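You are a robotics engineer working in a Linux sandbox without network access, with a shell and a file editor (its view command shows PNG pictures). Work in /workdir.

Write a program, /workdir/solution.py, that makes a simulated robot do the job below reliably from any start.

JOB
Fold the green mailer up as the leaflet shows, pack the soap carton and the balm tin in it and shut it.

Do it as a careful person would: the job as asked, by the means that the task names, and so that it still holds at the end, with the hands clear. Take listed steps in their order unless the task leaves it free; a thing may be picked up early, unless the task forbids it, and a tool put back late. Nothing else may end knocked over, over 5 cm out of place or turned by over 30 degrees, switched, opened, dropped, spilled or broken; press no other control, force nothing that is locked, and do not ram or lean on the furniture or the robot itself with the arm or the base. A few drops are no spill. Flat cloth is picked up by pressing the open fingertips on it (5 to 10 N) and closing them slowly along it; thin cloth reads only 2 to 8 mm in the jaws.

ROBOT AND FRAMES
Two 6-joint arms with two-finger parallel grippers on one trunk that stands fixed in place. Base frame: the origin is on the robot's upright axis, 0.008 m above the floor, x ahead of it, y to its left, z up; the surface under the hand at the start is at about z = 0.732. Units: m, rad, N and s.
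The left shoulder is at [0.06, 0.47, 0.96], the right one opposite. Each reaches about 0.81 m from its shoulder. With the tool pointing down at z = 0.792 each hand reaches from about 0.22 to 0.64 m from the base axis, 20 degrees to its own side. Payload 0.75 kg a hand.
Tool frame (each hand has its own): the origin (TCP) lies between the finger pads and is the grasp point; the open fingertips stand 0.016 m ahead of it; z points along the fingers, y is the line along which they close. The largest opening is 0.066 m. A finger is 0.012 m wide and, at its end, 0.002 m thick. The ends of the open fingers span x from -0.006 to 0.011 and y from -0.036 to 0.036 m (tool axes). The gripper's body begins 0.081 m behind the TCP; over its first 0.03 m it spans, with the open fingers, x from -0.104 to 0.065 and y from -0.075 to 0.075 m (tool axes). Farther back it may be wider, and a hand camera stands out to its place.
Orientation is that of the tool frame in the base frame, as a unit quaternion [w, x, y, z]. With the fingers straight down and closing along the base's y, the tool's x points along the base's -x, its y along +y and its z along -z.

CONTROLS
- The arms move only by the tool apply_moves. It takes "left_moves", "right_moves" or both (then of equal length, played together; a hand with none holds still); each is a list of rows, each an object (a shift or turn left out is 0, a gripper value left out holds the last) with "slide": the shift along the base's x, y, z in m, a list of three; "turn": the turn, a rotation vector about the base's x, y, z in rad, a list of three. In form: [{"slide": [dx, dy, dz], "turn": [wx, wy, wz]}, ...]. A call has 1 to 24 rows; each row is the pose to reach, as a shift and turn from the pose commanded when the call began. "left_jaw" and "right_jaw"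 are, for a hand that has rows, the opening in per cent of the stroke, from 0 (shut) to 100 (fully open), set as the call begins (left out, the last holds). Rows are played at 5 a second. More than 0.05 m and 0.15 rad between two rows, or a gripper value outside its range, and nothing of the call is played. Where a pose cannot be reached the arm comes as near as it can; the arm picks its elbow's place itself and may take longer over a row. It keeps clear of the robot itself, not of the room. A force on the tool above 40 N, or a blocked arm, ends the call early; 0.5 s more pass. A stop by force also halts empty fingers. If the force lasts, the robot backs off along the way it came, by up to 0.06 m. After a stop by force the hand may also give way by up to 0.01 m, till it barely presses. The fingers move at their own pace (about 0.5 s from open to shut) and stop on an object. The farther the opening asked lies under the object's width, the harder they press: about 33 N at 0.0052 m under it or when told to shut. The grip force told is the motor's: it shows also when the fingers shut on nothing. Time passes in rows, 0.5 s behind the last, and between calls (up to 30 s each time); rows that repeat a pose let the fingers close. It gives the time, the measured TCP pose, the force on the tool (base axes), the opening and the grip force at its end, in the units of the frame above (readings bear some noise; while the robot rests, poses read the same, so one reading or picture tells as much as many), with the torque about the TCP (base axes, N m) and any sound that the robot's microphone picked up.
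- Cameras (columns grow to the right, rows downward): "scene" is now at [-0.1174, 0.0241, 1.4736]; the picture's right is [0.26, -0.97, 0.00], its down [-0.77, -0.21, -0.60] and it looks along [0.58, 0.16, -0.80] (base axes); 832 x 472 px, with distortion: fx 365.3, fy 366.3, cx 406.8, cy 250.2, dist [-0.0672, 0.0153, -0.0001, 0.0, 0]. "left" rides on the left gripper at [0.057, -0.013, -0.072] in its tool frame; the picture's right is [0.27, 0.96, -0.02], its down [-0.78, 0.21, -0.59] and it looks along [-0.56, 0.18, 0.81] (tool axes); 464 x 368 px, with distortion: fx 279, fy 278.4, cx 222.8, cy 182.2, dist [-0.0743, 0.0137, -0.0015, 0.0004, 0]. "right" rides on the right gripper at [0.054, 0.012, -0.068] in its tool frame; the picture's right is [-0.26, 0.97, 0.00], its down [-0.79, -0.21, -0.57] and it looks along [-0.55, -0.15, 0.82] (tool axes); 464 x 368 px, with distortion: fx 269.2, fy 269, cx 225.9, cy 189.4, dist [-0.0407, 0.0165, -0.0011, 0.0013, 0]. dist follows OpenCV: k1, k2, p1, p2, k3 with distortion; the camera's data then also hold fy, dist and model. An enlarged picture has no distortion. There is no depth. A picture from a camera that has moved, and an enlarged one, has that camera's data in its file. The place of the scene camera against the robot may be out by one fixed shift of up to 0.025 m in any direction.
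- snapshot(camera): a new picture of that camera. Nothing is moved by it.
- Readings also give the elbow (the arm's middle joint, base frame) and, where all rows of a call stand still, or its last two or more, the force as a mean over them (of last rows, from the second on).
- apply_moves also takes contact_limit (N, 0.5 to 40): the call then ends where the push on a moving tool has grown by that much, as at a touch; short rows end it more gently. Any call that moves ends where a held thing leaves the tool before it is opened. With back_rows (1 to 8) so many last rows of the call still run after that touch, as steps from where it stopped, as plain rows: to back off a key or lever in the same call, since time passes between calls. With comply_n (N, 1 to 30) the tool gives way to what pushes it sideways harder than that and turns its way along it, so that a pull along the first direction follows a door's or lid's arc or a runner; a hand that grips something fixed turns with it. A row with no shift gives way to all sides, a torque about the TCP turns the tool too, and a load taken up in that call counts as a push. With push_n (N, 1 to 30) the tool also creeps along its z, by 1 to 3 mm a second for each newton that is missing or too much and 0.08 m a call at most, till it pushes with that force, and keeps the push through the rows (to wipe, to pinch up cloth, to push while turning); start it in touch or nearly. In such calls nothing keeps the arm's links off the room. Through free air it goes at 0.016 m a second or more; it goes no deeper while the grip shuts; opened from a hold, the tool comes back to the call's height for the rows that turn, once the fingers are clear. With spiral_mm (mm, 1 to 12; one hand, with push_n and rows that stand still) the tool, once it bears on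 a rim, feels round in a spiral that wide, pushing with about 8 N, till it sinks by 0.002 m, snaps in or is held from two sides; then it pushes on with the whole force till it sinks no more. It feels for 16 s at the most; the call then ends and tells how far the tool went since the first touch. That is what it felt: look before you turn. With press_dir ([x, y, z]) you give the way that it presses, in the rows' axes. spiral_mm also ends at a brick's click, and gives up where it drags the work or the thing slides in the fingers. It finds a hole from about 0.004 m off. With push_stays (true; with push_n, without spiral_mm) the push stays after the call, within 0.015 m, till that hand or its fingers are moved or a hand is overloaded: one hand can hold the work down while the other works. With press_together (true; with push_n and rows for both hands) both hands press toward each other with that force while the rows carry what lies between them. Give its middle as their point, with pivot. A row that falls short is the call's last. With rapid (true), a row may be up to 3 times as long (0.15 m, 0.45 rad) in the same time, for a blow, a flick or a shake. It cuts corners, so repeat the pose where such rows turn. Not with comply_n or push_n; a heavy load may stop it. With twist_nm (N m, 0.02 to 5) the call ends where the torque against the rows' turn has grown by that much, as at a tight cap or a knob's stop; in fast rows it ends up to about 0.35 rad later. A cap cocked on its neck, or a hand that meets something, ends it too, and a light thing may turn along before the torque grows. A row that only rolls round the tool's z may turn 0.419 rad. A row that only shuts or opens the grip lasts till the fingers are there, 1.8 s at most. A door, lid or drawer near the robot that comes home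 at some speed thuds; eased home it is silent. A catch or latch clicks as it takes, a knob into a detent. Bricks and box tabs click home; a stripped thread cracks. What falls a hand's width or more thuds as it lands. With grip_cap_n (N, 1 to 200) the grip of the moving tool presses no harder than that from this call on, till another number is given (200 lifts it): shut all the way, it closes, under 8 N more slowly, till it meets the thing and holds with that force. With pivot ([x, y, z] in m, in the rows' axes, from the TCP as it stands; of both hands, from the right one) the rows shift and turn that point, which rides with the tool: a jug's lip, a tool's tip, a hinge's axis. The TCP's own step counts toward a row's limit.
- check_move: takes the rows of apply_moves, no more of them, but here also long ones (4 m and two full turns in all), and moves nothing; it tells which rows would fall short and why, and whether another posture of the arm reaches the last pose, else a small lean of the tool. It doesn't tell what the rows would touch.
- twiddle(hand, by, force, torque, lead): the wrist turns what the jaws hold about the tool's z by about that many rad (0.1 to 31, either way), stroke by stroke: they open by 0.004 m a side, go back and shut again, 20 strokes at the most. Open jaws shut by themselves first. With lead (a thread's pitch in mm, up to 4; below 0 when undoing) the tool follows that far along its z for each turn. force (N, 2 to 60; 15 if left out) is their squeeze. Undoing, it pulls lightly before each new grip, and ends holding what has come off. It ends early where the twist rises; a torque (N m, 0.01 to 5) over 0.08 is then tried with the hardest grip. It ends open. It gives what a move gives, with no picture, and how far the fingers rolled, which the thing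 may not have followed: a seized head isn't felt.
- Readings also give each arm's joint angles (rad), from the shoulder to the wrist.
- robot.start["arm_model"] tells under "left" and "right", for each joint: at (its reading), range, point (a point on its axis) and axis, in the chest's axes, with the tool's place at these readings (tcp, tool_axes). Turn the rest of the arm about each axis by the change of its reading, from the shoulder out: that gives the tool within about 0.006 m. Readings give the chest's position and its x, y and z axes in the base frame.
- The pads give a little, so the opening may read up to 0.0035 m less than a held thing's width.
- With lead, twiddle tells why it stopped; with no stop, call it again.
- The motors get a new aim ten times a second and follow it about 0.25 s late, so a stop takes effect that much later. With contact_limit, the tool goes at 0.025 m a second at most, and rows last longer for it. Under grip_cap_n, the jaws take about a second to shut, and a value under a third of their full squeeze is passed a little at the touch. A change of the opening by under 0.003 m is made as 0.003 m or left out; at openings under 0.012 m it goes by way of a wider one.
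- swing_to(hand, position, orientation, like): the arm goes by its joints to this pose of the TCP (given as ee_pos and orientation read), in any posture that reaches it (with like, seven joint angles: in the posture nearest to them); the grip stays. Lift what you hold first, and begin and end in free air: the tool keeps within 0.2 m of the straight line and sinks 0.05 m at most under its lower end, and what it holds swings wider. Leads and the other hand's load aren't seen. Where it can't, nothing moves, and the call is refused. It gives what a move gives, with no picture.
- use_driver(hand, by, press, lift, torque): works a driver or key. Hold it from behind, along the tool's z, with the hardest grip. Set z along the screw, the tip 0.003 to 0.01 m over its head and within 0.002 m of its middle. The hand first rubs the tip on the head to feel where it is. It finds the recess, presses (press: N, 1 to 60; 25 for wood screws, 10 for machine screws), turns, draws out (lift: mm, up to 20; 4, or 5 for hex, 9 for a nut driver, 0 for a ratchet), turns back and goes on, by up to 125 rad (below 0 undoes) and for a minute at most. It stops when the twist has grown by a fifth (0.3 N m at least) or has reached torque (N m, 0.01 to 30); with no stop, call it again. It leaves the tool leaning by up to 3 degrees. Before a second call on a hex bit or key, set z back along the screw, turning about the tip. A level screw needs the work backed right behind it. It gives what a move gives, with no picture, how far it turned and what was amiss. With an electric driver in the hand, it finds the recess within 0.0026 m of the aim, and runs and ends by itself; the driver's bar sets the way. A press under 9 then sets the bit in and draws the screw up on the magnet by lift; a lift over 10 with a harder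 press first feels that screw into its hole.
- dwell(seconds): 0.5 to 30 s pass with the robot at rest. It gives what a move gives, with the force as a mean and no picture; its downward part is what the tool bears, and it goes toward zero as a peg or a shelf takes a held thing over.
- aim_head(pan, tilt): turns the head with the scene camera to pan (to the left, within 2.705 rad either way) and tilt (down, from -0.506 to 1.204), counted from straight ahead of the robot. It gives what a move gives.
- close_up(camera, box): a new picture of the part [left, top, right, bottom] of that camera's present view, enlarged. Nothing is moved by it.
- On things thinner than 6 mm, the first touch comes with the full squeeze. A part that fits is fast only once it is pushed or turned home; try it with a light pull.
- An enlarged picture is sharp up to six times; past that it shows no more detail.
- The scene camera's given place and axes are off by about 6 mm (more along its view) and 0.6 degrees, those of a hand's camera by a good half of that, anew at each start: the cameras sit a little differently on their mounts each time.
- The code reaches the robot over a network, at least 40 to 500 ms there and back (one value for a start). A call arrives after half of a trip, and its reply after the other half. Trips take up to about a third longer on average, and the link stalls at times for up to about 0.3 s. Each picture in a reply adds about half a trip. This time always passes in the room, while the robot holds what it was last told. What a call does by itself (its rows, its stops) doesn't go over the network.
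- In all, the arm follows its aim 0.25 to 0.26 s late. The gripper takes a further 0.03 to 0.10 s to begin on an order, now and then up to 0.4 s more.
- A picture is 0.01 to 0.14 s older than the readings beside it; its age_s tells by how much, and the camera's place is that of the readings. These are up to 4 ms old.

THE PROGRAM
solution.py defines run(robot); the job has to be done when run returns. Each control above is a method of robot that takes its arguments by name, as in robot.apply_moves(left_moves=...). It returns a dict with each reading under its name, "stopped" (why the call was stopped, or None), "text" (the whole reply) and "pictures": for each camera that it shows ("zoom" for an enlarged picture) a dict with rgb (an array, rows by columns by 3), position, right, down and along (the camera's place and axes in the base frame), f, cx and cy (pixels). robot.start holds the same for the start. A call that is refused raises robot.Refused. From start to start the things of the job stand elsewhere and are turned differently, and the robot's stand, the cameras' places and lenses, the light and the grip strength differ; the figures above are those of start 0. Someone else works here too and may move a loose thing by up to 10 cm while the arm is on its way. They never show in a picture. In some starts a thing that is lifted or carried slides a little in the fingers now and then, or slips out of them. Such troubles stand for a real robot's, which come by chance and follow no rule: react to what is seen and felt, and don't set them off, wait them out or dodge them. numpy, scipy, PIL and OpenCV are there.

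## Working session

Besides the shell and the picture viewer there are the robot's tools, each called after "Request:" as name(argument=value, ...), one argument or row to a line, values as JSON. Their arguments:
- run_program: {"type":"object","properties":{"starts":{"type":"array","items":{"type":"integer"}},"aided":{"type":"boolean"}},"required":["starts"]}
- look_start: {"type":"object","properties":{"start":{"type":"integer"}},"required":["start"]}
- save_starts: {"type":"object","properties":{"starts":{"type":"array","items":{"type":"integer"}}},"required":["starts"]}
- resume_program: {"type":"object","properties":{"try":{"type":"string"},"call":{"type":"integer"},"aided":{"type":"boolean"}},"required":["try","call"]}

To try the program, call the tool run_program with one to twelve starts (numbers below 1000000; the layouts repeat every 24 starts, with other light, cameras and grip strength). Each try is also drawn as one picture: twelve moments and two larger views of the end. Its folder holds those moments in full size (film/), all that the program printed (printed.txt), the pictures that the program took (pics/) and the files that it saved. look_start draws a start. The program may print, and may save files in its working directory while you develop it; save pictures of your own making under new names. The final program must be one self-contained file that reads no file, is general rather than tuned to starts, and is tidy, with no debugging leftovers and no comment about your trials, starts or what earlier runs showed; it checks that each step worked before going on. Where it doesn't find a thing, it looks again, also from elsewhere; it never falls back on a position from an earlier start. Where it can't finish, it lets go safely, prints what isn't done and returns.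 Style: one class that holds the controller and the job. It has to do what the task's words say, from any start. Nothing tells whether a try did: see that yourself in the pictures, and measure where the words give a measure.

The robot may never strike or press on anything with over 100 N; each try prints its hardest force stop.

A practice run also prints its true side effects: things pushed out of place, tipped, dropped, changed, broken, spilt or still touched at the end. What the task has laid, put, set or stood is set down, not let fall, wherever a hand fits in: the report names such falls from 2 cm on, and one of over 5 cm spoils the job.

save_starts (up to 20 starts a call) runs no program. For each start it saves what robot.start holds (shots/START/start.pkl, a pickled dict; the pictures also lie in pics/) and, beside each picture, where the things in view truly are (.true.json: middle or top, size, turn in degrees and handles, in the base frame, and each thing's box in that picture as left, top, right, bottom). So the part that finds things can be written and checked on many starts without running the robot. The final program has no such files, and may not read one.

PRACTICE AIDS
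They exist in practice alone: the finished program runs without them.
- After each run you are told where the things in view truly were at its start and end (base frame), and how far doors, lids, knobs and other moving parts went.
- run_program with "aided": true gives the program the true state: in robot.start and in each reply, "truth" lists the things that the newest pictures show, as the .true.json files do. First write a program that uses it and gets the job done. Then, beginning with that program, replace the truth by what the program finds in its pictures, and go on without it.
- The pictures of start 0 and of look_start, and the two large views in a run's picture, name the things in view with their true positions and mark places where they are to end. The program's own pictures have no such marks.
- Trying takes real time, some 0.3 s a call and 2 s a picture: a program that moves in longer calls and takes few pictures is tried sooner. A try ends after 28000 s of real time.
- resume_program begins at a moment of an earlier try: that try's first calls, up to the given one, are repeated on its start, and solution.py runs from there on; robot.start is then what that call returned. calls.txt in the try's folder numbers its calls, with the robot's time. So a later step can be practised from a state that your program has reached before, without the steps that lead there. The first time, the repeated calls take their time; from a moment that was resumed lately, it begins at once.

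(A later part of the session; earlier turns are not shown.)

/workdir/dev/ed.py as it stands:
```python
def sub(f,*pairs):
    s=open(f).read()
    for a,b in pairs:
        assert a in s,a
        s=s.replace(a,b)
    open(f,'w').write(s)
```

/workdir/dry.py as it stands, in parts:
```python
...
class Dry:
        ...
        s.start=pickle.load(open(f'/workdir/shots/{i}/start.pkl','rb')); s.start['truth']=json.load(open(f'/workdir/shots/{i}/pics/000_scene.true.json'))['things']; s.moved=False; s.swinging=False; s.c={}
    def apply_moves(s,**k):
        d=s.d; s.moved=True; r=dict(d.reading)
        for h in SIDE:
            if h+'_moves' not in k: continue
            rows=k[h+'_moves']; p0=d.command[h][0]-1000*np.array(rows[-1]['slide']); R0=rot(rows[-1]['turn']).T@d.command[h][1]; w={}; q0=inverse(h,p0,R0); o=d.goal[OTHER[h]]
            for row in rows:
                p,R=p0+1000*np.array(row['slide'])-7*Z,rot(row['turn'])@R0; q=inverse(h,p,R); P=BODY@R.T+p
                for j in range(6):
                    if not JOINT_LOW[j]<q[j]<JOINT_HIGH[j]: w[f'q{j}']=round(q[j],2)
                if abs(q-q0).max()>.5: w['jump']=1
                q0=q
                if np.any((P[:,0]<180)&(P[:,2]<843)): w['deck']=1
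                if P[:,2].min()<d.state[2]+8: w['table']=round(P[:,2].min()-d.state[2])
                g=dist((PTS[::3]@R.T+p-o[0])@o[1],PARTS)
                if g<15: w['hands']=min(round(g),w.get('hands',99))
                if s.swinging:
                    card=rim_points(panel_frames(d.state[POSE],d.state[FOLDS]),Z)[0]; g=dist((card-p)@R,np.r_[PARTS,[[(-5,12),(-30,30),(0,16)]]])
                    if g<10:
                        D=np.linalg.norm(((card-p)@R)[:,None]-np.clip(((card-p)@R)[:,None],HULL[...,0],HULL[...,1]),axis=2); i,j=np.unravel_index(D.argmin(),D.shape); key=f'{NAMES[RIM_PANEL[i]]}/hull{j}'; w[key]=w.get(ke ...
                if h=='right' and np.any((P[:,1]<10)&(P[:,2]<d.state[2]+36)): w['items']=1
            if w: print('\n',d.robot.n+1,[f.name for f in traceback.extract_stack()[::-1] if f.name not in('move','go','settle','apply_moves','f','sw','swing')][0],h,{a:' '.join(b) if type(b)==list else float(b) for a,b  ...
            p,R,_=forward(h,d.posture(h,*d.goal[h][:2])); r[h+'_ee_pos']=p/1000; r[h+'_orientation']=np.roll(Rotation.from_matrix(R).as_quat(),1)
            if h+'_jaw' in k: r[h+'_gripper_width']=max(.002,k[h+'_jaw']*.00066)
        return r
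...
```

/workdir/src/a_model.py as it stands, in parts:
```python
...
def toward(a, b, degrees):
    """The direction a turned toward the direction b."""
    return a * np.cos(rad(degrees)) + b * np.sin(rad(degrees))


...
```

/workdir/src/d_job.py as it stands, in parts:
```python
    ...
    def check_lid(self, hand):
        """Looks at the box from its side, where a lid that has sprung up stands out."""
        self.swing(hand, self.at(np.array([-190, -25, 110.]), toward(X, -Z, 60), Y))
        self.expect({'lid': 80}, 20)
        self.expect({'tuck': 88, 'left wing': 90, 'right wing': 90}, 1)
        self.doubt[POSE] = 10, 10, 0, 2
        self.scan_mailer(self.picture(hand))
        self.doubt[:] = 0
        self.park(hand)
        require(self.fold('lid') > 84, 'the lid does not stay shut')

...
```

View /workdir/tmp/m.png

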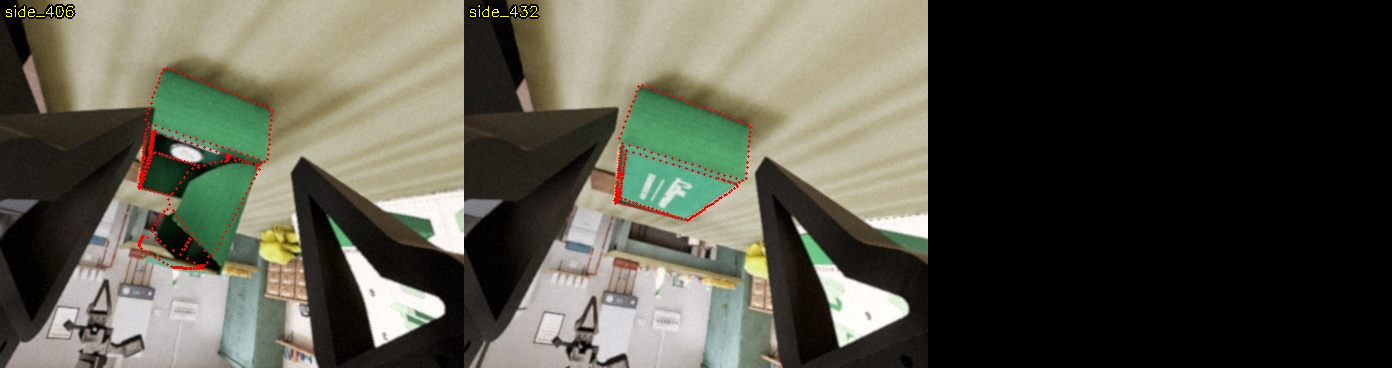

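```bash
cd /workdir && python3 - <<'EOF'
import sys; sys.path.insert(0,'dev'); sys.dont_write_bytecode=True
from ed import sub
sub('src/d_job.py',("np.array([-190, -25, 110.]), toward(X, -Z, 60)","np.array([-170, -25, 155.]), toward(X, -Z, 68)"))
sub('dry.py',("    def apply_moves(s,**k):","    def swing_to(s,**k): return s.start\n    def apply_moves(s,**k):"))
sub('rs',("grep '!'","grep -E '!|#stop'"))
EOF
./mk a1; ./dr 9 | head -12
```

```text
 113 take right {'right wing/hull0': '1/15:10'} [ 40.  50.  67.  59.  57. -47.]
 378 check_lid left {'tuck/hull0': '1/20:0'} [-22.  -7. 130. -27.  49.  83.]
calls 380
364 !tight swing lq4 0.01
```

Request:
run_program(
  starts=[2,9,11,12,13,5],
  aided=true,
)

```text
start 2: the program ran to its end; ended at 1125 s after 427 calls; force stops 1, the hardest at 40 N; side effects: none; picture: runs/083_start2/film.png
truly, at the start (base frame, m): green mailer middle [0.323, 0.132, 0.732], turned -61.0 degrees; soap carton middle [0.271, -0.159, 0.749], turned -120.0 degrees; green mailer inside top [0.327, 0.134, 0.734], turned -61.0 degrees; balm tin middle [0.385, -0.197, 0.748], turned 52.0 degrees; green mailer front wall middle [0.247, 0.09, 0.732], turned to 0.0 degrees (shut 90.0, open 0.0); green mailer back wall middle [0.401, 0.174, 0.732], turned to -0.0 degrees (shut 90.0, open 0.0); green mailer left outer wall middle [0.263, 0.242, 0.732], turned to -0.0 degrees (shut 90.0, open 0.0); green mailer right outer wall middle [0.383, 0.022, 0.732], turned to -0.0 degrees (shut 90.0, open 0.0); order board middle [0.317, -0.177, 0.735], turned -123.0 degrees; green mailer left back ear middle [0.344, 0.274, 0.732], turned to 0.0 degrees (shut 90.0, open 0.0); green mailer right front ear middle [0.303,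 -0.01, 0.732], turned to -0.0 degrees (shut 90.0, open 0.0); green mailer right back ear middle [0.455, 0.073, 0.732], turned to 0.0 degrees (shut 90.0, open 0.0); green mailer left wall top middle [0.247, 0.272, 0.732], turned to 0.0 degrees (shut 90.0, open 0.0); green mailer right wall top middle [0.4, -0.008, 0.732], turned to 0.0 degrees (shut 90.0, open 0.0); green mailer lid middle [0.477, 0.216, 0.732], turned to -0.0 degrees (shut 90.0, open 0.0); green mailer left inner wall middle [0.23, 0.302, 0.732], turned to 0.0 degrees (shut 90.0, open 0.0)
truly, at the end (base frame, m): green mailer middle [0.335, 0.114, 0.732], turned -88.0 degrees; soap carton middle [0.332, 0.149, 0.744], turned -1.0 degrees; green mailer inside top [0.339, 0.115, 0.734], turned -88.0 degrees; balm tin middle [0.332, 0.081, 0.743], turned -66.0 degrees; order board middle [0.317, -0.177, 0.735], turned -123.0 degrees; green mailer left wall top middle [0.332, 0.205, 0.796], turned to 81.6 degrees (shut 90.0, open 0.0); green mailer right wall top middle [0.339, 0.024, 0.796], turned to 79.7 degrees (shut 90.0, open 0.0); green mailer left outer wall middle [0.331, 0.208, 0.764], turned to 89.6 degrees (shut 90.0, open 0.0); green mailer right outer wall middle [0.339, 0.021, 0.764], turned to 89.6 degrees (shut 90.0, open 0.0); green mailer left inner wall middle [0.332, 0.201, 0.766], turned to 97.7 degrees (shut 90.0, open 0.0); green mailer left lid wing middle [0.333, 0.197, 0.77], turned to 89.1 degrees (shut 90.0, open 0.0); green mailer right front ear middle [0.307, 0.023, 0.763], turned to 89.5 degrees (shut 90.0, open 0.0); green mailer right inner wall middle [0.338, 0.028, 0.766], turned to 99.6 degrees (shut 90.0, open 0.0); green mailer right lid wing middle [0.339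, 0.033, 0.77], turned to 90.2 degrees (shut 90.0, open 0.0); green mailer lid middle [0.335, 0.114, 0.793], turned to 91.2 degrees (shut 90.0, open 0.0); green mailer back wall middle [0.391, 0.117, 0.764], turned to 91.2 degrees (shut 90.0, open 0.0)
truly, parts that move: green mailer front wall turns from 90 (shut) to 0 (open) degrees: 0 at the start, 0 to 140.3 on the way, 89.2 at the end; green mailer back wall turns from 90 (shut) to 0 (open) degrees: -0 at the start, -0 to 135.8 on the way, 91.2 at the end; green mailer left outer wall turns from 90 (shut) to 0 (open) degrees: -0 at the start, -0.2 to 90.4 on the way, 89.6 at the end; green mailer right outer wall turns from 90 (shut) to 0 (open) degrees: -0 at the start, -4.9 to 90.4 on the way, 89.6 at the end; green mailer left back ear turns from 90 (shut) to 0 (open) degrees: 0 at the start, -1.8 to 144.1 on the way, 89.5 at the end; green mailer right front ear turns from 90 (shut) to 0 (open) degrees: -0 at the start, -8 to 149.5 on the way, 89.5 at the end; green mailer right back ear turns from 90 (shut) to 0 (open) degrees: 0 at the start, -3.8 to 147.2 on the way, 89.5 at the end; green mailer left wall top turns from 90 (shut) to 0 (open) degrees: 0 at the start, 0 to 99.2 on the way, 81.6 at the end

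start 9: the program ran to its end; ended at 934 s after 414 calls; force stops 0; side effects: none; picture: runs/083_start9/film.png
truly, at the start (base frame, m): green mailer middle [0.271, 0.209, 0.743], turned -75.0 degrees; soap carton middle [0.464, -0.076, 0.76], turned -17.0 degrees; green mailer inside top [0.275, 0.21, 0.744], turned -75.0 degrees; balm tin middle [0.374, -0.089, 0.759], turned 91.0 degrees; green mailer lid middle [0.439, 0.255, 0.743], turned to -0.0 degrees (shut 90.0, open 0.0); green mailer back wall middle [0.356, 0.232, 0.743], turned to -0.0 degrees (shut 90.0, open 0.0); green mailer left lid wing middle [0.412, 0.357, 0.743], turned to 0.0 degrees (shut 90.0, open 0.0); green mailer tuck flap middle [0.519, 0.277, 0.743], turned to -0.0 degrees (shut 90.0, open 0.0); green mailer left back ear middle [0.324, 0.343, 0.743], turned to 0.0 degrees (shut 90.0, open 0.0); green mailer right lid wing middle [0.467, 0.154, 0.743], turned to 0.0 degrees (shut 90.0, open 0.0); order board middle [0.442, -0.082, 0.745], turned 90.0 degrees; green mailer right back ear middle [0.385, 0.121, 0.743], turned to 0.0 degrees (shut 90.0, open 0.0); green mailer right inner wall middle [0.322, 0.022, 0.743], turned to 0.0 degrees (shut 90.0, open 0.0); green mailer right wall top middle [0.313, 0.055, 0.743], turned to 0.0 degrees (shut 90.0, open 0.0); green mailer left outer wall middle [0.238, 0.329, 0.743], turned to -0.0 degrees (shut 90.0, open 0.0); green mailer right outer wall middle [0.304, 0.088, 0.743], turned to -0.0 degrees (shut 90.0, open 0.0)
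truly, at the end (base frame, m): green mailer middle [0.338, 0.12, 0.743], turned -89.0 degrees; soap carton middle [0.334, 0.155, 0.755], turned -1.0 degrees; green mailer inside top [0.342, 0.12, 0.744], turned -89.0 degrees; balm tin middle [0.336, 0.09, 0.754], turned -25.0 degrees; order board middle [0.442, -0.082, 0.745], turned 90.0 degrees; green mailer left wall top middle [0.336, 0.21, 0.806], turned to 82.7 degrees (shut 90.0, open 0.0); green mailer left outer wall middle [0.336, 0.213, 0.775], turned to 89.6 degrees (shut 90.0, open 0.0); green mailer right wall top middle [0.339, 0.03, 0.806], turned to 80.1 degrees (shut 90.0, open 0.0); green mailer left inner wall middle [0.336, 0.206, 0.776], turned to 96.6 degrees (shut 90.0, open 0.0); green mailer left lid wing middle [0.337, 0.202, 0.78], turned to 89.1 degrees (shut 90.0, open 0.0); green mailer right outer wall middle [0.339, 0.026, 0.775], turned to 89.6 degrees (shut 90.0, open 0.0); green mailer right front ear middle [0.308, 0.029, 0.773], turned to 89.5 degrees (shut 90.0, open 0.0); green mailer right inner wall middle [0.339, 0.034, 0.776], turned to 99.1 degrees (shut 90.0, open 0.0); green mailer right lid wing middle [0.34, 0.038, 0.78], turned to 90.3 degrees (shut 90.0, open 0.0); green mailer lid middle [0.338, 0.12, 0.804], turned to 91.1 degrees (shut 90.0, open 0.0); green mailer back wall middle [0.394, 0.121, 0.774], turned to 91.2 degrees (shut 90.0, open 0.0)
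truly, parts that move: green mailer lid turns from 90 (shut) to 0 (open) degrees: -0 at the start, -46.9 to 91.2 on the way, 91.1 at the end; green mailer back wall turns from 90 (shut) to 0 (open) degrees: -0 at the start, -0.1 to 135.8 on the way, 91.2 at the end; green mailer left lid wing turns from 90 (shut) to 0 (open) degrees: 0 at the start, 0 to 148.9 on the way, 89.1 at the end; green mailer tuck flap turns from 90 (shut) to 0 (open) degrees: -0 at the start, -9 to 140.3 on the way, 88.5 at the end; green mailer left back ear turns from 90 (shut) to 0 (open) degrees: 0 at the start, -1.3 to 140.7 on the way, 89.5 at the end; green mailer right lid wing turns from 90 (shut) to 0 (open) degrees: 0 at the start, -29.7 to 152.3 on the way, 90.3 at the end; green mailer right back ear turns from 90 (shut) to 0 (open) degrees: 0 at the start, -3.7 to 147.6 on the way, 89.5 at the end; green mailer right inner wall turns from 90 (shut) to 0 (open) degrees: 0 at the start, 0 to 109.5 on the way, 99.1 at the end

start 11: the program ran to its end; ended at 1150 s after 475 calls; force stops 0; side effects: none; picture: runs/083_start11/film.png
truly, at the start (base frame, m): green mailer middle [0.275, 0.033, 0.744], turned -94.0 degrees; soap carton middle [0.365, -0.319, 0.761], turned -160.0 degrees; green mailer inside top [0.279, 0.033, 0.746], turned -94.0 degrees; balm tin middle [0.283, -0.321, 0.761], turned -10.0 degrees; green mailer back wall middle [0.363, 0.027, 0.744], turned to -0.0 degrees (shut 90.0, open 0.0); green mailer right outer wall middle [0.265, -0.091, 0.744], turned to -0.0 degrees (shut 90.0, open 0.0); green mailer right back ear middle [0.352, -0.088, 0.744], turned to 0.0 degrees (shut 90.0, open 0.0); green mailer front wall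 middle [0.187, 0.04, 0.744], turned to 0.0 degrees (shut 90.0, open 0.0); green mailer right wall top middle [0.262, -0.126, 0.744], turned to 0.0 degrees (shut 90.0, open 0.0); green mailer left outer wall middle [0.284, 0.158, 0.744], turned to -0.0 degrees (shut 90.0, open 0.0); green mailer right inner wall middle [0.26, -0.16, 0.744], turned to 0.0 degrees (shut 90.0, open 0.0); green mailer lid middle [0.449, 0.02, 0.744], turned to -0.0 degrees (shut 90.0, open 0.0); green mailer left back ear middle [0.37, 0.141, 0.744], turned to 0.0 degrees (shut 90.0, open 0.0); green mailer right lid wing middle [0.441, -0.085, 0.744], turned to 0.0 degrees (shut 90.0, open 0.0); green mailer left front ear middle [0.197, 0.154, 0.744], turned to -0.0 degrees (shut 90.0, open 0.0); green mailer left wall top middle [0.287, 0.193, 0.744], turned to 0.0 degrees (shut 90.0, open 0.0)
truly, at the end (base frame, m): green mailer middle [0.325, 0.115, 0.744], turned -85.0 degrees; soap carton middle [0.324, 0.149, 0.756], turned 3.0 degrees; green mailer inside top [0.329, 0.116, 0.746], turned -85.0 degrees; balm tin middle [0.331, 0.08, 0.755], turned 177.0 degrees; order board middle [0.335, -0.323, 0.747], turned 96.0 degrees; green mailer left wall top middle [0.318, 0.205, 0.808], turned to 82.1 degrees (shut 90.0, open 0.0); green mailer right wall top middle [0.333, 0.026, 0.808], turned to 80.1 degrees (shut 90.0, open 0.0); green mailer left outer wall middle [0.317, 0.209, 0.776], turned to 89.6 degrees (shut 90.0, open 0.0); green mailer left inner wall middle [0.318, 0.202, 0.777], turned to 97.2 degrees (shut 90.0, open 0.0); green mailer left lid wing middle [0.319, 0.196, 0.782], turned to 93.4 degrees (shut 90.0, open 0.0); green mailer right outer wall middle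 [0.333, 0.022, 0.776], turned to 89.6 degrees (shut 90.0, open 0.0); green mailer right front ear middle [0.301, 0.023, 0.775], turned to 89.5 degrees (shut 90.0, open 0.0); green mailer right inner wall middle [0.333, 0.029, 0.777], turned to 99.2 degrees (shut 90.0, open 0.0); green mailer right lid wing middle [0.333, 0.034, 0.782], turned to 90.2 degrees (shut 90.0, open 0.0); green mailer lid middle [0.326, 0.115, 0.805], turned to 91.2 degrees (shut 90.0, open 0.0); green mailer back wall middle [0.381, 0.12, 0.776], turned to 91.2 degrees (shut 90.0, open 0.0)
truly, parts that move: green mailer back wall turns from 90 (shut) to 0 (open) degrees: -0 at the start, -0 to 136.1 on the way, 91.2 at the end; green mailer right outer wall turns from 90 (shut) to 0 (open) degrees: -0 at the start, -0.7 to 90.4 on the way, 89.6 at the end; green mailer right back ear turns from 90 (shut) to 0 (open) degrees: 0 at the start, -2.6 to 149.1 on the way, 89.5 at the end; green mailer front wall turns from 90 (shut) to 0 (open) degrees: 0 at the start, 0 to 140 on the way, 89.2 at the end; green mailer right wall top turns from 90 (shut) to 0 (open) degrees: 0 at the start, 0 to 92.8 on the way, 80.1 at the end; green mailer left outer wall turns from 90 (shut) to 0 (open) degrees: -0 at the start, -0.1 to 90.4 on the way, 89.6 at the end; green mailer right inner wall turns from 90 (shut) to 0 (open) degrees: 0 at the start, 0 to 109.6 on the way, 99.2 at the end; green mailer lid turns from 90 (shut) to 0 (open) degrees: -0 at the start, -47.2 to 91.2 on the way, 91.2 at the end

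start 12: the program ran to its end; ended at 1066 s after 423 calls; force stops 0; side effects: none; picture: runs/083_start12/film.png
truly, at the start (base frame, m): green mailer middle [0.358, 0.235, 0.736], turned -101.0 degrees; soap carton middle [0.508, -0.197, 0.752], turned 97.0 degrees; green mailer inside top [0.362, 0.234, 0.738], turned -101.0 degrees; balm tin middle [0.427, -0.168, 0.751], turned 14.0 degrees; order board middle [0.471, -0.178, 0.738], turned 60.0 degrees; green mailer left outer wall middle [0.383, 0.357, 0.736], turned to -0.0 degrees (shut 90.0, open 0.0); green mailer back wall middle [0.445, 0.218, 0.736], turned to -0.0 degrees (shut 90.0, open 0.0); green mailer left back ear middle [0.466, 0.331, 0.736], turned to 0.0 degrees (shut 90.0, open 0.0); green mailer left wall top middle [0.39, 0.392, 0.736], turned to 0.0 degrees (shut 90.0, open 0.0); green mailer front wall middle [0.272, 0.252, 0.736], turned to 0.0 degrees (shut 90.0, open 0.0); green mailer left front ear middle [0.296, 0.365, 0.736], turned to -0.0 degrees (shut 90.0, open 0.0); green mailer left inner wall middle [0.396, 0.425, 0.736], turned to 0.0 degrees (shut 90.0, open 0.0); green mailer lid middle [0.529, 0.201, 0.736], turned to -0.0 degrees (shut 90.0, open 0.0); green mailer right inner wall middle [0.32, 0.045, 0.736], turned to 0.0 degrees (shut 90.0, open 0.0); green mailer left lid wing middle [0.55, 0.304, 0.736], turned to 0.0 degrees (shut 90.0, open 0.0); green mailer right outer wall middle [0.334, 0.112, 0.736], turned to -0.0 degrees (shut 90.0, open 0.0)
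truly, at the end (base frame, m): green mailer middle [0.329, 0.117, 0.736], turned -86.0 degrees; soap carton middle [0.325, 0.15, 0.747], turned 4.0 degrees; green mailer inside top [0.333, 0.117, 0.738], turned -86.0 degrees; balm tin middle [0.336, 0.085, 0.746], turned -99.0 degrees; order board middle [0.468, -0.179, 0.738], turned 60.0 degrees; green mailer left wall top middle [0.323, 0.207, 0.8], turned to 81.7 degrees (shut 90.0, open 0.0); green mailer right wall top middle [0.335, 0.027, 0.8], turned to 80.3 degrees (shut 90.0, open 0.0); green mailer left outer wall middle [0.323, 0.21, 0.768], turned to 89.6 degrees (shut 90.0, open 0.0); green mailer left inner wall middle [0.323, 0.203, 0.769], turned to 97.6 degrees (shut 90.0, open 0.0); green mailer left lid wing middle [0.324, 0.199, 0.774], turned to 89.1 degrees (shut 90.0, open 0.0); green mailer left front ear middle [0.291, 0.205, 0.767], turned to 89.5 degrees (shut 90.0, open 0.0); green mailer right outer wall middle [0.335, 0.024, 0.768], turned to 89.6 degrees (shut 90.0, open 0.0); green mailer right front ear middle [0.303, 0.025, 0.767], turned to 89.5 degrees (shut 90.0, open 0.0); green mailer right inner wall middle [0.334, 0.031, 0.769], turned to 98.9 degrees (shut 90.0, open 0.0); green mailer right lid wing middle [0.335, 0.036, 0.774], turned to 90.8 degrees (shut 90.0, open 0.0); green mailer lid middle [0.329, 0.117, 0.797], turned to 91.2 degrees (shut 90.0, open 0.0)
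truly, parts that move: green mailer left outer wall turns from 90 (shut) to 0 (open) degrees: -0 at the start, -0 to 90.4 on the way, 89.6 at the end; green mailer back wall turns from 90 (shut) to 0 (open) degrees: -0 at the start, -0.1 to 136 on the way, 91.2 at the end; green mailer left back ear turns from 90 (shut) to 0 (open) degrees: 0 at the start, -2 to 141.2 on the way, 89.5 at the end; green mailer left wall top turns from 90 (shut) to 0 (open) degrees: 0 at the start, 0 to 99.2 on the way, 81.7 at the end; green mailer front wall turns from 90 (shut) to 0 (open) degrees: 0 at the start, 0 to 140.3 on the way, 89.2 at the end; green mailer left front ear turns from 90 (shut) to 0 (open) degrees: -0 at the start, -8 to 163.2 on the way, 89.5 at the end; green mailer left inner wall turns from 90 (shut) to 0 (open) degrees: 0 at the start, 0 to 109.3 on the way, 97.6 at the end; green mailer lid turns from 90 (shut) to 0 (open) degrees: -0 at the start, -47 to 91.2 on the way, 91.2 at the end

start 13: the program ran to its end; ended at 1005 s after 441 calls; force stops 0; side effects: none; picture: runs/083_start13/film.png
truly, at the start (base frame, m): green mailer middle [0.251, 0.177, 0.731], turned -100.0 degrees; soap carton middle [0.408, -0.084, 0.749], turned -101.0 degrees; green mailer inside top [0.255, 0.176, 0.733], turned -100.0 degrees; balm tin middle [0.42, -0.192, 0.748], turned -51.0 degrees; order board middle [0.414, -0.124, 0.734], turned -159.0 degrees; green mailer back wall middle [0.338, 0.162, 0.731], turned to -0.0 degrees (shut 90.0, open 0.0); green mailer lid middle [0.423, 0.147, 0.731], turned to -0.0 degrees (shut 90.0, open 0.0); green mailer left back ear middle [0.356, 0.275, 0.731], turned to 0.0 degrees (shut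 90.0, open 0.0); green mailer left lid wing middle [0.441, 0.251, 0.731], turned to 0.0 degrees (shut 90.0, open 0.0); green mailer right inner wall middle [0.218, -0.015, 0.731], turned to 0.0 degrees (shut 90.0, open 0.0); green mailer right back ear middle [0.317, 0.049, 0.731], turned to 0.0 degrees (shut 90.0, open 0.0); green mailer tuck flap middle [0.504, 0.133, 0.731], turned to -0.0 degrees (shut 90.0, open 0.0); green mailer left outer wall middle [0.272, 0.3, 0.731], turned to -0.0 degrees (shut 90.0, open 0.0); green mailer right lid wing middle [0.405, 0.043, 0.731], turned to 0.0 degrees (shut 90.0, open 0.0); green mailer right wall top middle [0.224, 0.019, 0.731], turned to 0.0 degrees (shut 90.0, open 0.0); green mailer left wall top middle [0.278, 0.334, 0.731], turned to 0.0 degrees (shut 90.0, open 0.0)
truly, at the end (base frame, m): green mailer middle [0.341, 0.118, 0.731], turned -90.0 degrees; soap carton middle [0.341, 0.157, 0.744], turned 178.0 degrees; green mailer inside top [0.345, 0.118, 0.733], turned -90.0 degrees; balm tin middle [0.338, 0.086, 0.742], turned -152.0 degrees; order board middle [0.414, -0.124, 0.734], turned -159.0 degrees; green mailer left wall top middle [0.34, 0.208, 0.795], turned to 82.1 degrees (shut 90.0, open 0.0); green mailer right wall top middle [0.341, 0.027, 0.795], turned to 80.6 degrees (shut 90.0, open 0.0); green mailer left outer wall middle [0.34, 0.211, 0.763], turned to 89.6 degrees (shut 90.0, open 0.0); green mailer left inner wall middle [0.34, 0.204, 0.764], turned to 97.2 degrees (shut 90.0, open 0.0); green mailer left lid wing middle [0.341, 0.2, 0.769], turned to 89.1 degrees (shut 90.0, open 0.0); green mailer right outer wall middle [0.341, 0.024, 0.763], turned to 89.6 degrees (shut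 90.0, open 0.0); green mailer right front ear middle [0.309, 0.027, 0.762], turned to 89.5 degrees (shut 90.0, open 0.0); green mailer right inner wall middle [0.341, 0.031, 0.765], turned to 98.6 degrees (shut 90.0, open 0.0); green mailer right lid wing middle [0.342, 0.035, 0.769], turned to 89.1 degrees (shut 90.0, open 0.0); green mailer lid middle [0.341, 0.118, 0.792], turned to 91.2 degrees (shut 90.0, open 0.0); green mailer back wall middle [0.397, 0.118, 0.763], turned to 91.2 degrees (shut 90.0, open 0.0)
truly, parts that move: green mailer back wall turns from 90 (shut) to 0 (open) degrees: -0 at the start, -0 to 135.9 on the way, 91.2 at the end; green mailer lid turns from 90 (shut) to 0 (open) degrees: -0 at the start, -46 to 91.2 on the way, 91.2 at the end; green mailer left back ear turns from 90 (shut) to 0 (open) degrees: 0 at the start, -2.1 to 138.8 on the way, 89.5 at the end; green mailer left lid wing turns from 90 (shut) to 0 (open) degrees: 0 at the start, 0 to 147.7 on the way, 89.1 at the end; green mailer right inner wall turns from 90 (shut) to 0 (open) degrees: 0 at the start, 0 to 102.4 on the way, 98.6 at the end; green mailer right back ear turns from 90 (shut) to 0 (open) degrees: 0 at the start, -3.6 to 149.5 on the way, 89.5 at the end; green mailer tuck flap turns from 90 (shut) to 0 (open) degrees: -0 at the start, -7.8 to 141.5 on the way, 88.4 at the end; green mailer left outer wall turns from 90 (shut) to 0 (open) degrees: -0 at the start, -0 to 90.4 on the way, 89.6 at the end

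start 5: the program ran to its end; ended at 1166 s after 505 calls; force stops 0; side effects: none; picture: runs/083_start5/film.png
truly, at the start (base frame, m): green mailer middle [0.331, -0.008, 0.732], turned -118.0 degrees; soap carton middle [0.214, -0.327, 0.748], turned -6.0 degrees; green mailer inside top [0.335, -0.009, 0.733], turned -118.0 degrees; balm tin middle [0.306, -0.348, 0.748], turned 36.0 degrees; green mailer front wall middle [0.254, 0.034, 0.732], turned to 0.0 degrees (shut 90.0, open 0.0); order board middle [0.271, -0.326, 0.734], turned -105.0 degrees; green mailer left front ear middle [0.309, 0.135, 0.732], turned to -0.0 degrees (shut 90.0, open 0.0); green mailer right front ear middle [0.201, -0.068, 0.732], turned to -0.0 degrees (shut 90.0, open 0.0); green mailer left outer wall middle [0.39, 0.103, 0.732], turned to -0.0 degrees (shut 90.0, open 0.0); green mailer back wall middle [0.409, -0.049, 0.732], turned to -0.0 degrees (shut 90.0, open 0.0); green mailer right outer wall middle [0.272, -0.118, 0.732], turned to -0.0 degrees (shut 90.0, open 0.0); green mailer left wall top middle [0.406, 0.134, 0.732], turned to 0.0 degrees (shut 90.0, open 0.0); green mailer right wall top middle [0.256, -0.149, 0.732], turned to 0.0 degrees (shut 90.0, open 0.0); green mailer left back ear middle [0.462, 0.053, 0.732], turned to 0.0 degrees (shut 90.0, open 0.0); green mailer right lid wing middle [0.436, -0.183, 0.732], turned to 0.0 degrees (shut 90.0, open 0.0); green mailer right back ear middle [0.354, -0.15, 0.732], turned to 0.0 degrees (shut 90.0, open 0.0)
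truly, at the end (base frame, m): green mailer middle [0.328, 0.113, 0.732], turned -89.0 degrees; soap carton middle [0.325, 0.145, 0.743], turned -180.0 degrees; green mailer inside top [0.332, 0.113, 0.733], turned -89.0 degrees; balm tin middle [0.327, 0.08, 0.743], turned -121.0 degrees; order board middle [0.271, -0.326, 0.734], turned -105.0 degrees; green mailer left wall top middle [0.327, 0.203, 0.795], turned to 83.2 degrees (shut 90.0, open 0.0); green mailer right wall top middle [0.329, 0.022, 0.796], turned to 80.0 degrees (shut 90.0, open 0.0); green mailer left outer wall middle [0.327, 0.206, 0.764], turned to 89.6 degrees (shut 90.0, open 0.0); green mailer left inner wall middle [0.327, 0.199, 0.765], turned to 96.1 degrees (shut 90.0, open 0.0); green mailer left lid wing middle [0.328, 0.195, 0.769], turned to 89.1 degrees (shut 90.0, open 0.0); green mailer right outer wall middle [0.329, 0.019, 0.764], turned to 89.6 degrees (shut 90.0, open 0.0); green mailer right front ear middle [0.297, 0.022, 0.763], turned to 89.5 degrees (shut 90.0, open 0.0); green mailer right inner wall middle [0.329, 0.026, 0.765], turned to 99.3 degrees (shut 90.0, open 0.0); green mailer right lid wing middle [0.33, 0.031, 0.769], turned to 92.0 degrees (shut 90.0, open 0.0); green mailer lid middle [0.328, 0.113, 0.793], turned to 91.2 degrees (shut 90.0, open 0.0); green mailer back wall middle [0.384, 0.113, 0.764], turned to 91.2 degrees (shut 90.0, open 0.0)
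truly, parts that move: green mailer front wall turns from 90 (shut) to 0 (open) degrees: 0 at the start, 0 to 138.4 on the way, 89.2 at the end; green mailer left front ear turns from 90 (shut) to 0 (open) degrees: -0 at the start, -5.1 to 157.4 on the way, 89.5 at the end; green mailer right front ear turns from 90 (shut) to 0 (open) degrees: -0 at the start, -5.1 to 151.8 on the way, 89.5 at the end; green mailer left outer wall turns from 90 (shut) to 0 (open) degrees: -0 at the start, -0 to 90.4 on the way, 89.6 at the end; green mailer back wall turns from 90 (shut) to 0 (open) degrees: -0 at the start, -0 to 135.8 on the way, 91.2 at the end; green mailer right outer wall turns from 90 (shut) to 0 (open) degrees: -0 at the start, -0.9 to 90.4 on the way, 89.6 at the end; green mailer left wall top turns from 90 (shut) to 0 (open) degrees: 0 at the start, -0.2 to 99.4 on the way, 83.2 at the end; green mailer right wall top turns from 90 (shut) to 0 (open) degrees: 0 at the start, 0 to 89.4 on the way, 80 at the end
```

```bash
cd /workdir; ./rs 083 16
```

```text
## runs/083_start11 475 ===== shut
94 #stop apply_moves stopped in row 3 (left hand): the held thing left the tool; the commanded pose is now the measured one
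291 hand !NOFIT 20/26 [0. 0. 0.]
309 #stop apply_moves stopped in row 2 (right hand): the held thing left the tool; the commanded pose is now the measured one
315 lock_side !heard: click, click
340 #stop apply_moves stopped in row 3 (left hand): the held thing left the tool; the commanded pose is now the measured one
349 lock_side !heard: click, click
475  ! The mailer is folded, packed and shut.
## runs/083_start12 423 ===== shut
66 #stop apply_moves stopped in row 3 (left hand): the held thing left the tool; the commanded pose is now the measured one
116 #stop apply_moves stopped in row 3 (left hand): the held thing left the tool; the commanded pose is now the measured one
213  !tight lift_side lq5 0.02
253 #stop apply_moves stopped in row 2 (right hand): the held thing left the tool; the commanded pose is now the measured one
263 lock_side !heard: click, click
288 #stop apply_moves stopped in row 3 (left hand): the held thing left the tool; the commanded pose is now the measured one
293 lock_side !heard: click, click
423  ! The mailer is folded, packed and shut.
## runs/083_start13 441 ===== shut
69 #stop apply_moves stopped in row 3 (left hand): the held thing left the tool; the commanded pose is now the measured one
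161  !tight take rq1 0.01
162  !tight jaws rq1 0.01
182  !tight bend_wall rq1 0.02
192  !tight bend_wall rq1 0.02
208  !tight jaws rq1 0.02
234  !tight lift_side lq5 0.02
260  !tight lean_lid rq1 0.01
274 #stop apply_moves stopped in row 2 (right hand): the held thing left the tool; the commanded pose is now the measured one
280 lock_side !heard: click, click
312 lock_side !heard: click, click
441  ! The mailer is folded, packed and shut.
## runs/083_start2 427 ===== shut
95 #stop apply_moves stopped in row 7 (left hand): the force on the tool passed its limit at 40 N (the readings are from after the stop); the commande
97  ! Trouble: stopped in row 7 (left hand): the force on the tool passed its limit at 40 N (the readings are from after the stop); the commanded pose
263 #stop apply_moves stopped in row 6 (right hand): the held thing left the tool; the commanded pose is now the measured one
267 lock_side !heard: click, click
299 lock_side !heard: click, click
427  ! The mailer is folded, packed and shut.
## runs/083_start5 504 ===== shut
142 #stop apply_moves stopped in row 3 (left hand): the held thing left the tool; the commanded pose is now the measured one
154 #stop apply_moves stopped in row 3 (left hand): the held thing left the tool; the commanded pose is now the measured one
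164 #stop apply_moves stopped in row 7 (left hand): the held thing left the tool; the commanded pose is now the measured one
166  !refused apply_moves None row 1 steps farther than a row can; nothing moved
168  ! Trouble: row 1 steps farther than a row can; nothing moved
188  !tight take lq4 0.01
189  !tight jaws lq4 0.01
192  !tight bend_wall lq1 -0.01
321 #stop apply_moves stopped in row 6 (right hand): the held thing left the tool; the commanded pose is now the measured one
329 lock_side !heard: click, click
361 lock_side !heard: click, click
504  ! The mailer is folded, packed and shut.
## runs/083_start9 414 ===== shut
120 hand !NOFIT 19/47 [0. 0. 0.]
252 #stop apply_moves stopped in row 6 (right hand): the held thing left the tool; the commanded pose is now the measured one
256 lock_side !heard: click, click
282 #stop apply_moves stopped in row 6 (left hand): the held thing left the tool; the commanded pose is now the measured one
286 lock_side !heard: click, click
346 hand !NOFIT 21/35 [0. 0. 0.]
414  ! The mailer is folded, packed and shut.
```

```bash
cd /workdir && ./lg 083_2 78 112 150; echo; ./lg 083_5 128 196 140
```

```text
78 brace r 105,-3,8 e-3,2,5 F-1,2,18 w0.0 g26 M295,199,-75,t0 tuck=88
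80 lift_back l -3,157,142 e-3,2,0 F-11,-9,0 w2.7 g7 M295,199,-74,t0 b=52 tuck=39
81 withdraw r 161,-5,54 e1,0,-5 F-9,11,-9 w0.0 g26 M294,199,-74,t0 b=52 tuck=39
82 carry l 1,154,143 e1,-1,0 F-8,-17,-1 w2.5 g7 M391,234,-94,t0 b=53 tuck=39
83 jaws l 1,155,143 e1,-1,0 F-5,-9,0 w50.1 g0 M392,234,-94,t0 b=51 tuck=27
84 withdraw l 0,149,220 e0,0,-8 F1,2,-6 w50.1 g0 M392,234,-94,t0 b=51 tuck=27
85 fit 242/255 390,232,731,-94 off 2,2,-0,0 t0 b=48 lid=4 tuck=23
85 ===== lift_back
86 swing r 173,0,100 e0,0,-6 F-3,2,-7 w0.0 g25 M392,234,-94,t0 b=51 tuck=27
87 brace r 150,0,23 e0,0,5 F12,-8,6 w0.0 g26 M392,234,-94,t0 b=51 tuck=27
88 brace r 149,0,6 e-1,0,3 F6,-2,18 w0.0 g26 M392,235,-94,t0 b=51 tuck=27
89 swing l -24,-88,92 e1,-1,-1 F5,9,-4 w66.0 g0 M392,235,-94,t0 b=51
90 fit 180/188 390,232,731,-94 off 2,3,1,0 t0 b=51 tuck=25
91 handfit 86/87 [ 0.6 -1.4  0.1]
92 lift_flap l -27,-92,12 e-2,-1,0 F1,2,4 w66.0 g0 M392,235,-94,t0 b=51
93 lift_flap l -25,-91,3 e0,0,1 F2,2,29 w65.7 g0 M392,235,-94,t0 b=51
94 lift_flap l -25,-89,3 e0,0,1 F-5,-10,23 w61.3 g9 M392,235,-94,t0 b=51
95 #stop apply_moves stopped in row 7 (left hand): the force on the tool passed its limit at 40 N (the readings are from after the stop); the commande
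97 lift_flap l -25,-84,16 e0,0,0 F-1,2,-1 w41.5 g1 M386,236,-93,t0 Ro=-4 Rt=3 b=50 f=6
97 ! Trouble: stopped in row 7 (left hand): the force on the tool passed its limit at 40 N (the readings are from after the stop); the commanded pose 
98 relax l -24,-84,16 e0,0,0 F3,5,-2 w41.3 g1 M386,236,-93,t1 Ro=-5 Rt=4 b=50 f=6
99 relax r 146,-1,9 e-2,1,4 F-4,3,-3 w0.0 g26 M386,236,-93,t1 b=49 f=6
100 withdraw l -25,-65,64 e0,0,-2 F1,0,-8 w41.3 g0 M393,238,-95,t0 b=46 f=6
101 withdraw r 188,-2,67 e0,0,-6 F-11,6,-9 w0.0 g26 M393,238,-95,t0 b=46 f=6
102 swing l -240,-83,235 e1,1,2 F-2,9,2 w41.3 g0 M393,238,-95,t0 b=46 f=6
103 swing r 495,-26,234 e-1,1,0 F-9,9,0 w0.0 g26 M393,238,-95,t0 b=46 f=6 tuck=27
104 fit 226/268 392,236,730,-95 off 1,2,1,0 t0 f=0(#6) b=44 tuck=24
105 swing r 173,0,107 e0,0,1 F13,-7,2 w0.0 g26 M393,238,-95,t0 b=46 f=6 tuck=27
106 brace r 150,1,18 e0,1,0 F14,-7,6 w0.0 g25 M393,238,-95,t0 b=46 f=6 tuck=27
107 brace r 149,1,6 e-1,1,3 F2,-1,17 w0.0 g26 M393,238,-95,t0 b=46 f=6 tuck=27
109 swing l -25,-88,92 e0,-1,-1 F1,2,4 w66.0 g0 M393,238,-95,t0 b=46 f=6
110 fit 106/184 394,236,730,-95 off -1,2,1,0 t0 f=0(#6) b=43 tuck=26
111 handfit 70/87 [-0.2  2.  -0.6]
112 lift_flap l -26,-92,12 e-1,-1,0 F1,2,5 w66.0 g0 M393,238,-95,t0 b=46 f=6

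128 jaws l 1,156,144 e1,0,2 F-6,-17,-2 w50.1 g0 M397,227,-96,t0 b=52 tuck=28
129 withdraw l 0,148,225 e0,-1,-2 F-2,-3,-6 w50.1 g0 M397,227,-96,t0 b=52 tuck=28
130 fit 200/219 397,232,732,-95 off -0,-5,-1,-1 t0 b=49 lid=4 tuck=24
130 ===== lift_back
131 swing r 174,-1,101 e1,-1,-5 F-1,-1,-8 w0.0 g21 M397,227,-96,t0 b=52 tuck=28
132 brace r 149,0,22 e-1,0,4 F13,-8,5 w0.0 g21 M397,227,-96,t0 b=52 tuck=28
133 brace r 148,1,5 e-2,1,2 F-2,3,19 w0.0 g21 M398,227,-96,t0 b=52 tuck=28
134 swing l -23,-84,95 e2,2,2 F5,9,-4 w66.1 g0 M398,227,-96,t0 b=52
135 fit 166/189 397,233,732,-95 off 1,-6,-1,-1 t0 b=51 tuck=25
136 handfit 93/99 [-1.5 -1.5 -0.3]
137 lift_flap l -27,-94,11 e-2,-3,-1 F0,2,5 w66.1 g0 M398,227,-96,t0 b=52
138 lift_flap l -26,-93,-2 e-1,-2,-4 F2,4,9 w66.1 g0 M398,227,-96,t0 b=52
139 lift_flap l -26,-90,-2 e-1,-1,-4 F-4,-7,11 w60.2 g6 M398,227,-96,t0 b=52
140 lift_flap l -26,-80,23 e-1,-1,-2 F-3,-8,15 w59.9 g5 M398,227,-96,t0 b=52 f=48
142 #stop apply_moves stopped in row 3 (left hand): the held thing left the tool; the commanded pose is now the measured one
144 lift_flap l -27,-80,25 e-1,0,0 F0,2,1 w43.1 g0 M398,227,-96,t0 b=52 f=24
145 lift_flap l -27,-82,30 e-2,-3,-3 F3,11,-8 w66.1 g0 M398,227,-96,t0 b=52 f=24
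146 lift_flap l -24,-90,73 e1,1,0 F5,9,-4 w66.1 g0 M398,227,-96,t0 b=52 f=24
147 fit 166/189 397,234,732,-95 off 1,-7,-1,-1 t0 f=25 b=51 tuck=26
148 handfit 94/95 [-0.3  0.4 -0.2]
149 lift_flap l -25,-85,12 e0,1,0 F2,2,4 w66.1 g0 M398,227,-96,t0 b=52 f=24
150 lift_flap l -28,-90,-2 e-3,-4,-4 F1,4,10 w65.8 g0 M398,227,-96,t0 b=52 f=24
151 lift_flap l -27,-85,-2 e-2,-1,-4 F-3,-3,8 w53.8 g5 M398,227,-96,t0 b=52 f=24
152 lift_flap l -27,-76,20 e-2,-4,-2 F-5,-11,15 w52.1 g4 M398,227,-96,t0 b=52 f=74
154 #stop apply_moves stopped in row 3 (left hand): the held thing left the tool; the commanded pose is now the measured one
156 lift_flap l -27,-74,25 e0,-1,0 F4,11,1 w42.6 g5 M398,227,-96,t0 b=52 f=79
157 lift_flap l -26,-74,27 e-1,-3,-3 F3,6,-8 w65.5 g0 M398,227,-96,t0 b=51 f=44
158 lift_flap l -24,-86,73 e1,0,0 F5,8,-4 w65.5 g0 M398,227,-96,t0 b=51 f=44
159 fit 155/182 398,234,732,-95 off 0,-7,-2,-1 t0 f=44 b=49 tuck=25
160 handfit 87/90 [-0.  -0.1 -0.1]
161 lift_flap l -24,-87,12 e1,-1,0 F1,2,4 w65.5 g0 M398,227,-96,t0 b=51 f=44
162 lift_flap l -28,-89,-2 e-3,-3,-4 F3,6,9 w65.8 g0 M398,227,-96,t0 b=51 f=44
163 lift_flap l -27,-79,-2 e-2,-1,-4 F-3,-3,8 w40.9 g2 M397,228,-95,t0 b=51 f=44
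164 #stop apply_moves stopped in row 7 (left hand): the held thing left the tool; the commanded pose is now the measured one
166 !refused apply_moves None row 1 steps farther than a row can; nothing moved
168 lift_flap l -27,-69,10 e0,0,0 F2,6,1 w27.7 g2 M397,228,-95,t0 b=51 f=98
168 ! Trouble: row 1 steps farther than a row can; nothing moved
169 relax l -27,-69,10 e0,0,0 F2,6,1 w27.7 g2 M397,228,-95,t0 b=51 f=98
170 relax r 145,3,10 e-3,4,5 F4,-3,-1 w0.0 g21 M397,228,-95,t0 b=51 f=98
171 withdraw l -29,-44,51 e-2,-2,-3 F0,0,-7 w26.9 g0 M430,226,-105,t5 b=48 f=63
172 withdraw r 188,1,69 e-1,1,-4 F-13,10,-8 w0.0 g21 M431,226,-105,t0 b=48 f=56
173 swing l -239,-94,234 e-1,0,2 F-1,9,2 w26.9 g0 M431,226,-105,t0 b=48 f=56 tuck=28
174 swing r 499,-24,233 e0,2,1 F-8,10,-1 w0.0 g21 M431,226,-105,t0 b=48 f=56
176 fit 249/266 431,232,732,-105 off 0,-6,-2,-0 t0 f=59 b=46 tuck=25
177 swing r 172,0,106 e-1,0,1 F14,-6,3 w0.0 g21 M431,226,-105,t0 b=48 f=56 tuck=28
178 brace r 151,2,19 e1,2,1 F14,-6,6 w0.0 g21 M431,226,-105,t0 b=48 f=56 tuck=28
179 brace r 148,0,6 e-2,0,3 F-11,6,14 w0.0 g20 M432,227,-105,t0 b=48 f=56 tuck=28
181 swing l -27,-85,90 e-2,1,-3 F-3,-6,2 w66.1 g0 M432,227,-105,t0 b=48 f=56
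182 fit 131/141 432,233,732,-105 off -0,-6,-2,-0 t0 f=60 b=47 tuck=26
183 handfit 84/87 [-0.3  0.2  0. ]
184 swing l -24,-101,114 e1,0,2 F3,9,-3 w51.0 g0 M432,227,-105,t0 b=48 f=56
185 fit 164/170 432,233,732,-105 off -0,-6,-2,-0 t0 f=60 b=47 tuck=26
186 handfit 84/90 [ 0.4  0.1 -0.3]
187 take l -25,-90,79 e0,-2,-1 F-3,-7,4 w51.0 g0 M432,227,-105,t0 b=48 f=56
188 take l -24,-72,37 e1,-1,-1 F-3,-6,5 w51.0 g0 M432,227,-105,t0 b=48 f=56
188 !tight take lq4 0.01
189 jaws l -24,-70,37 e1,1,-1 F-1,-6,6 w2.0 g28 M433,226,-105,t0 b=48 f=69
189 !tight jaws lq4 0.01
190 bend_wall l -23,-57,39 e2,-1,-1 F-2,-9,4 w2.0 g28 M433,226,-105,t0 b=48 f=89
191 withdraw r 191,-1,66 e0,0,-5 F-14,7,-8 w0.0 g21 M433,226,-105,t0 b=48 f=89
192 bend_wall l -25,-26,27 e0,-1,2 F-3,-20,10 w2.2 g28 M432,227,-105,t1 b=34 f=138
192 !tight bend_wall lq1 -0.01
194 bend_wall l -25,-57,39 e0,-1,-1 F1,8,1 w2.0 g28 M432,230,-104,t0 b=37 f=91
194 ===== fold_front
195 bend_wall l -25,-57,39 e0,-1,-1 F3,8,1 w2.0 g28 M432,230,-104,t0 b=37 f=91
196 carry l -28,-55,39 e-3,1,-1 F2,10,-4 w2.0 g28 M362,223,-112,t0 b=42 f=89
```

```bash
cd /workdir && for d in runs/078_* runs/080_* runs/083_*; do echo -n "$d: "; grep -E 'lift_flap l [-0-9]+,[-0-9]+,-?[0-6] ' $d/log.txt | grep -E 'w6[4-6]' | awk '{split($4,a,",");split($6,f,",");printf "%s/%s ",a[3],f[3]}'; echo -n " | "; grep -E 'brace r [-0-9]+,[-0-9]+,-?[0-9] ' $d/log.txt | awk '{split($4,a,",");split($6,f,",");printf "%s/%s ",a[3],f[3]}'; echo -n " | "; grep -E 'lift_flap l [-0-9]+,[-0-9]+,(1[3-9]|2[0-9]) ' $d/log.txt | awk '{split($6,f,",");if (f[3]>10) printf "%s ",f[3]}'; echo; done
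```

```text
runs/078_start0: 1/20 1/19 1/19 1/19 1/18 2/22 2/30  | 8/18 6/18  | 12 13 12 15 17 21 13 
runs/078_start1: 2/19 2/19 2/17 2/17 1/18 2/25 2/17 2/21  | 8/21 7/21  | 12 16 18 14 24 15 
runs/078_start3: 2/21 2/21 2/18 1/20 1/17 1/24 2/22 2/20  | 9/23 7/20  | 14 14 17 17 13 17 18 
runs/078_start5: 1/19 1/17 2/15 2/16 1/18 1/19 1/16 1/17 1/17  | 7/18 6/19  | 12 12 14 18 11 16 16 
runs/080_start0: 2/20 1/19 1/17 2/24 2/20 2/20  | 8/20 6/19  | 12 17 18 20 18 
runs/080_start2: 3/20 3/20 3/20 3/21 3/19 3/20 3/29 3/30 3/24  | 8/21 5/19 5/16  | 13 13 13 12 17 19 19 16 11 
runs/080_start4: 2/17 2/18 1/18 1/20 2/21 1/21 2/20  | 7/20 6/23  | 17 17 18 18 
runs/080_start6: 2/17 2/20 2/18 1/18 1/19 1/20 1/21  | 8/19 6/20  | 12 18 18 12 19 17 
runs/080_start7: 2/19 2/17 2/20 2/16 2/22 2/19 2/19  | 7/21  | 13 19 18 12 18 
runs/080_start8: 3/20 2/24 3/21 2/22 2/21 2/20 3/28 2/20 2/24  | 7/18  | 11 16 18 24 14 
runs/083_start11: 2/19 2/16 2/20 2/18 2/19 2/19 1/18 3/25 2/23 3/21  | 9/17  | 12 11 13 18 16 23 18 
runs/083_start12: 2/21 2/20 2/19 2/22 2/21  | 9/20 7/18  | 19 23 18 
runs/083_start13: 1/18 1/16 0/17 0/15 0/16 0/15 1/18 1/14  | 7/18 6/17  | 16 19 21 19 
runs/083_start2: 3/21 2/19 3/19 3/29 2/25 3/22  | 8/18 6/18 6/17  | 15 17 12 19 11 
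runs/083_start5: -2/13 -2/15 -2/16 -2/16 -2/15 -2/9 -2/10 -2/9  | 6/18 5/19 6/14  | 16 13 15 15 
runs/083_start9: 3/19 2/21 2/19 2/19 2/26 2/21  | 8/19 6/20  | 18 15 20 18 
```

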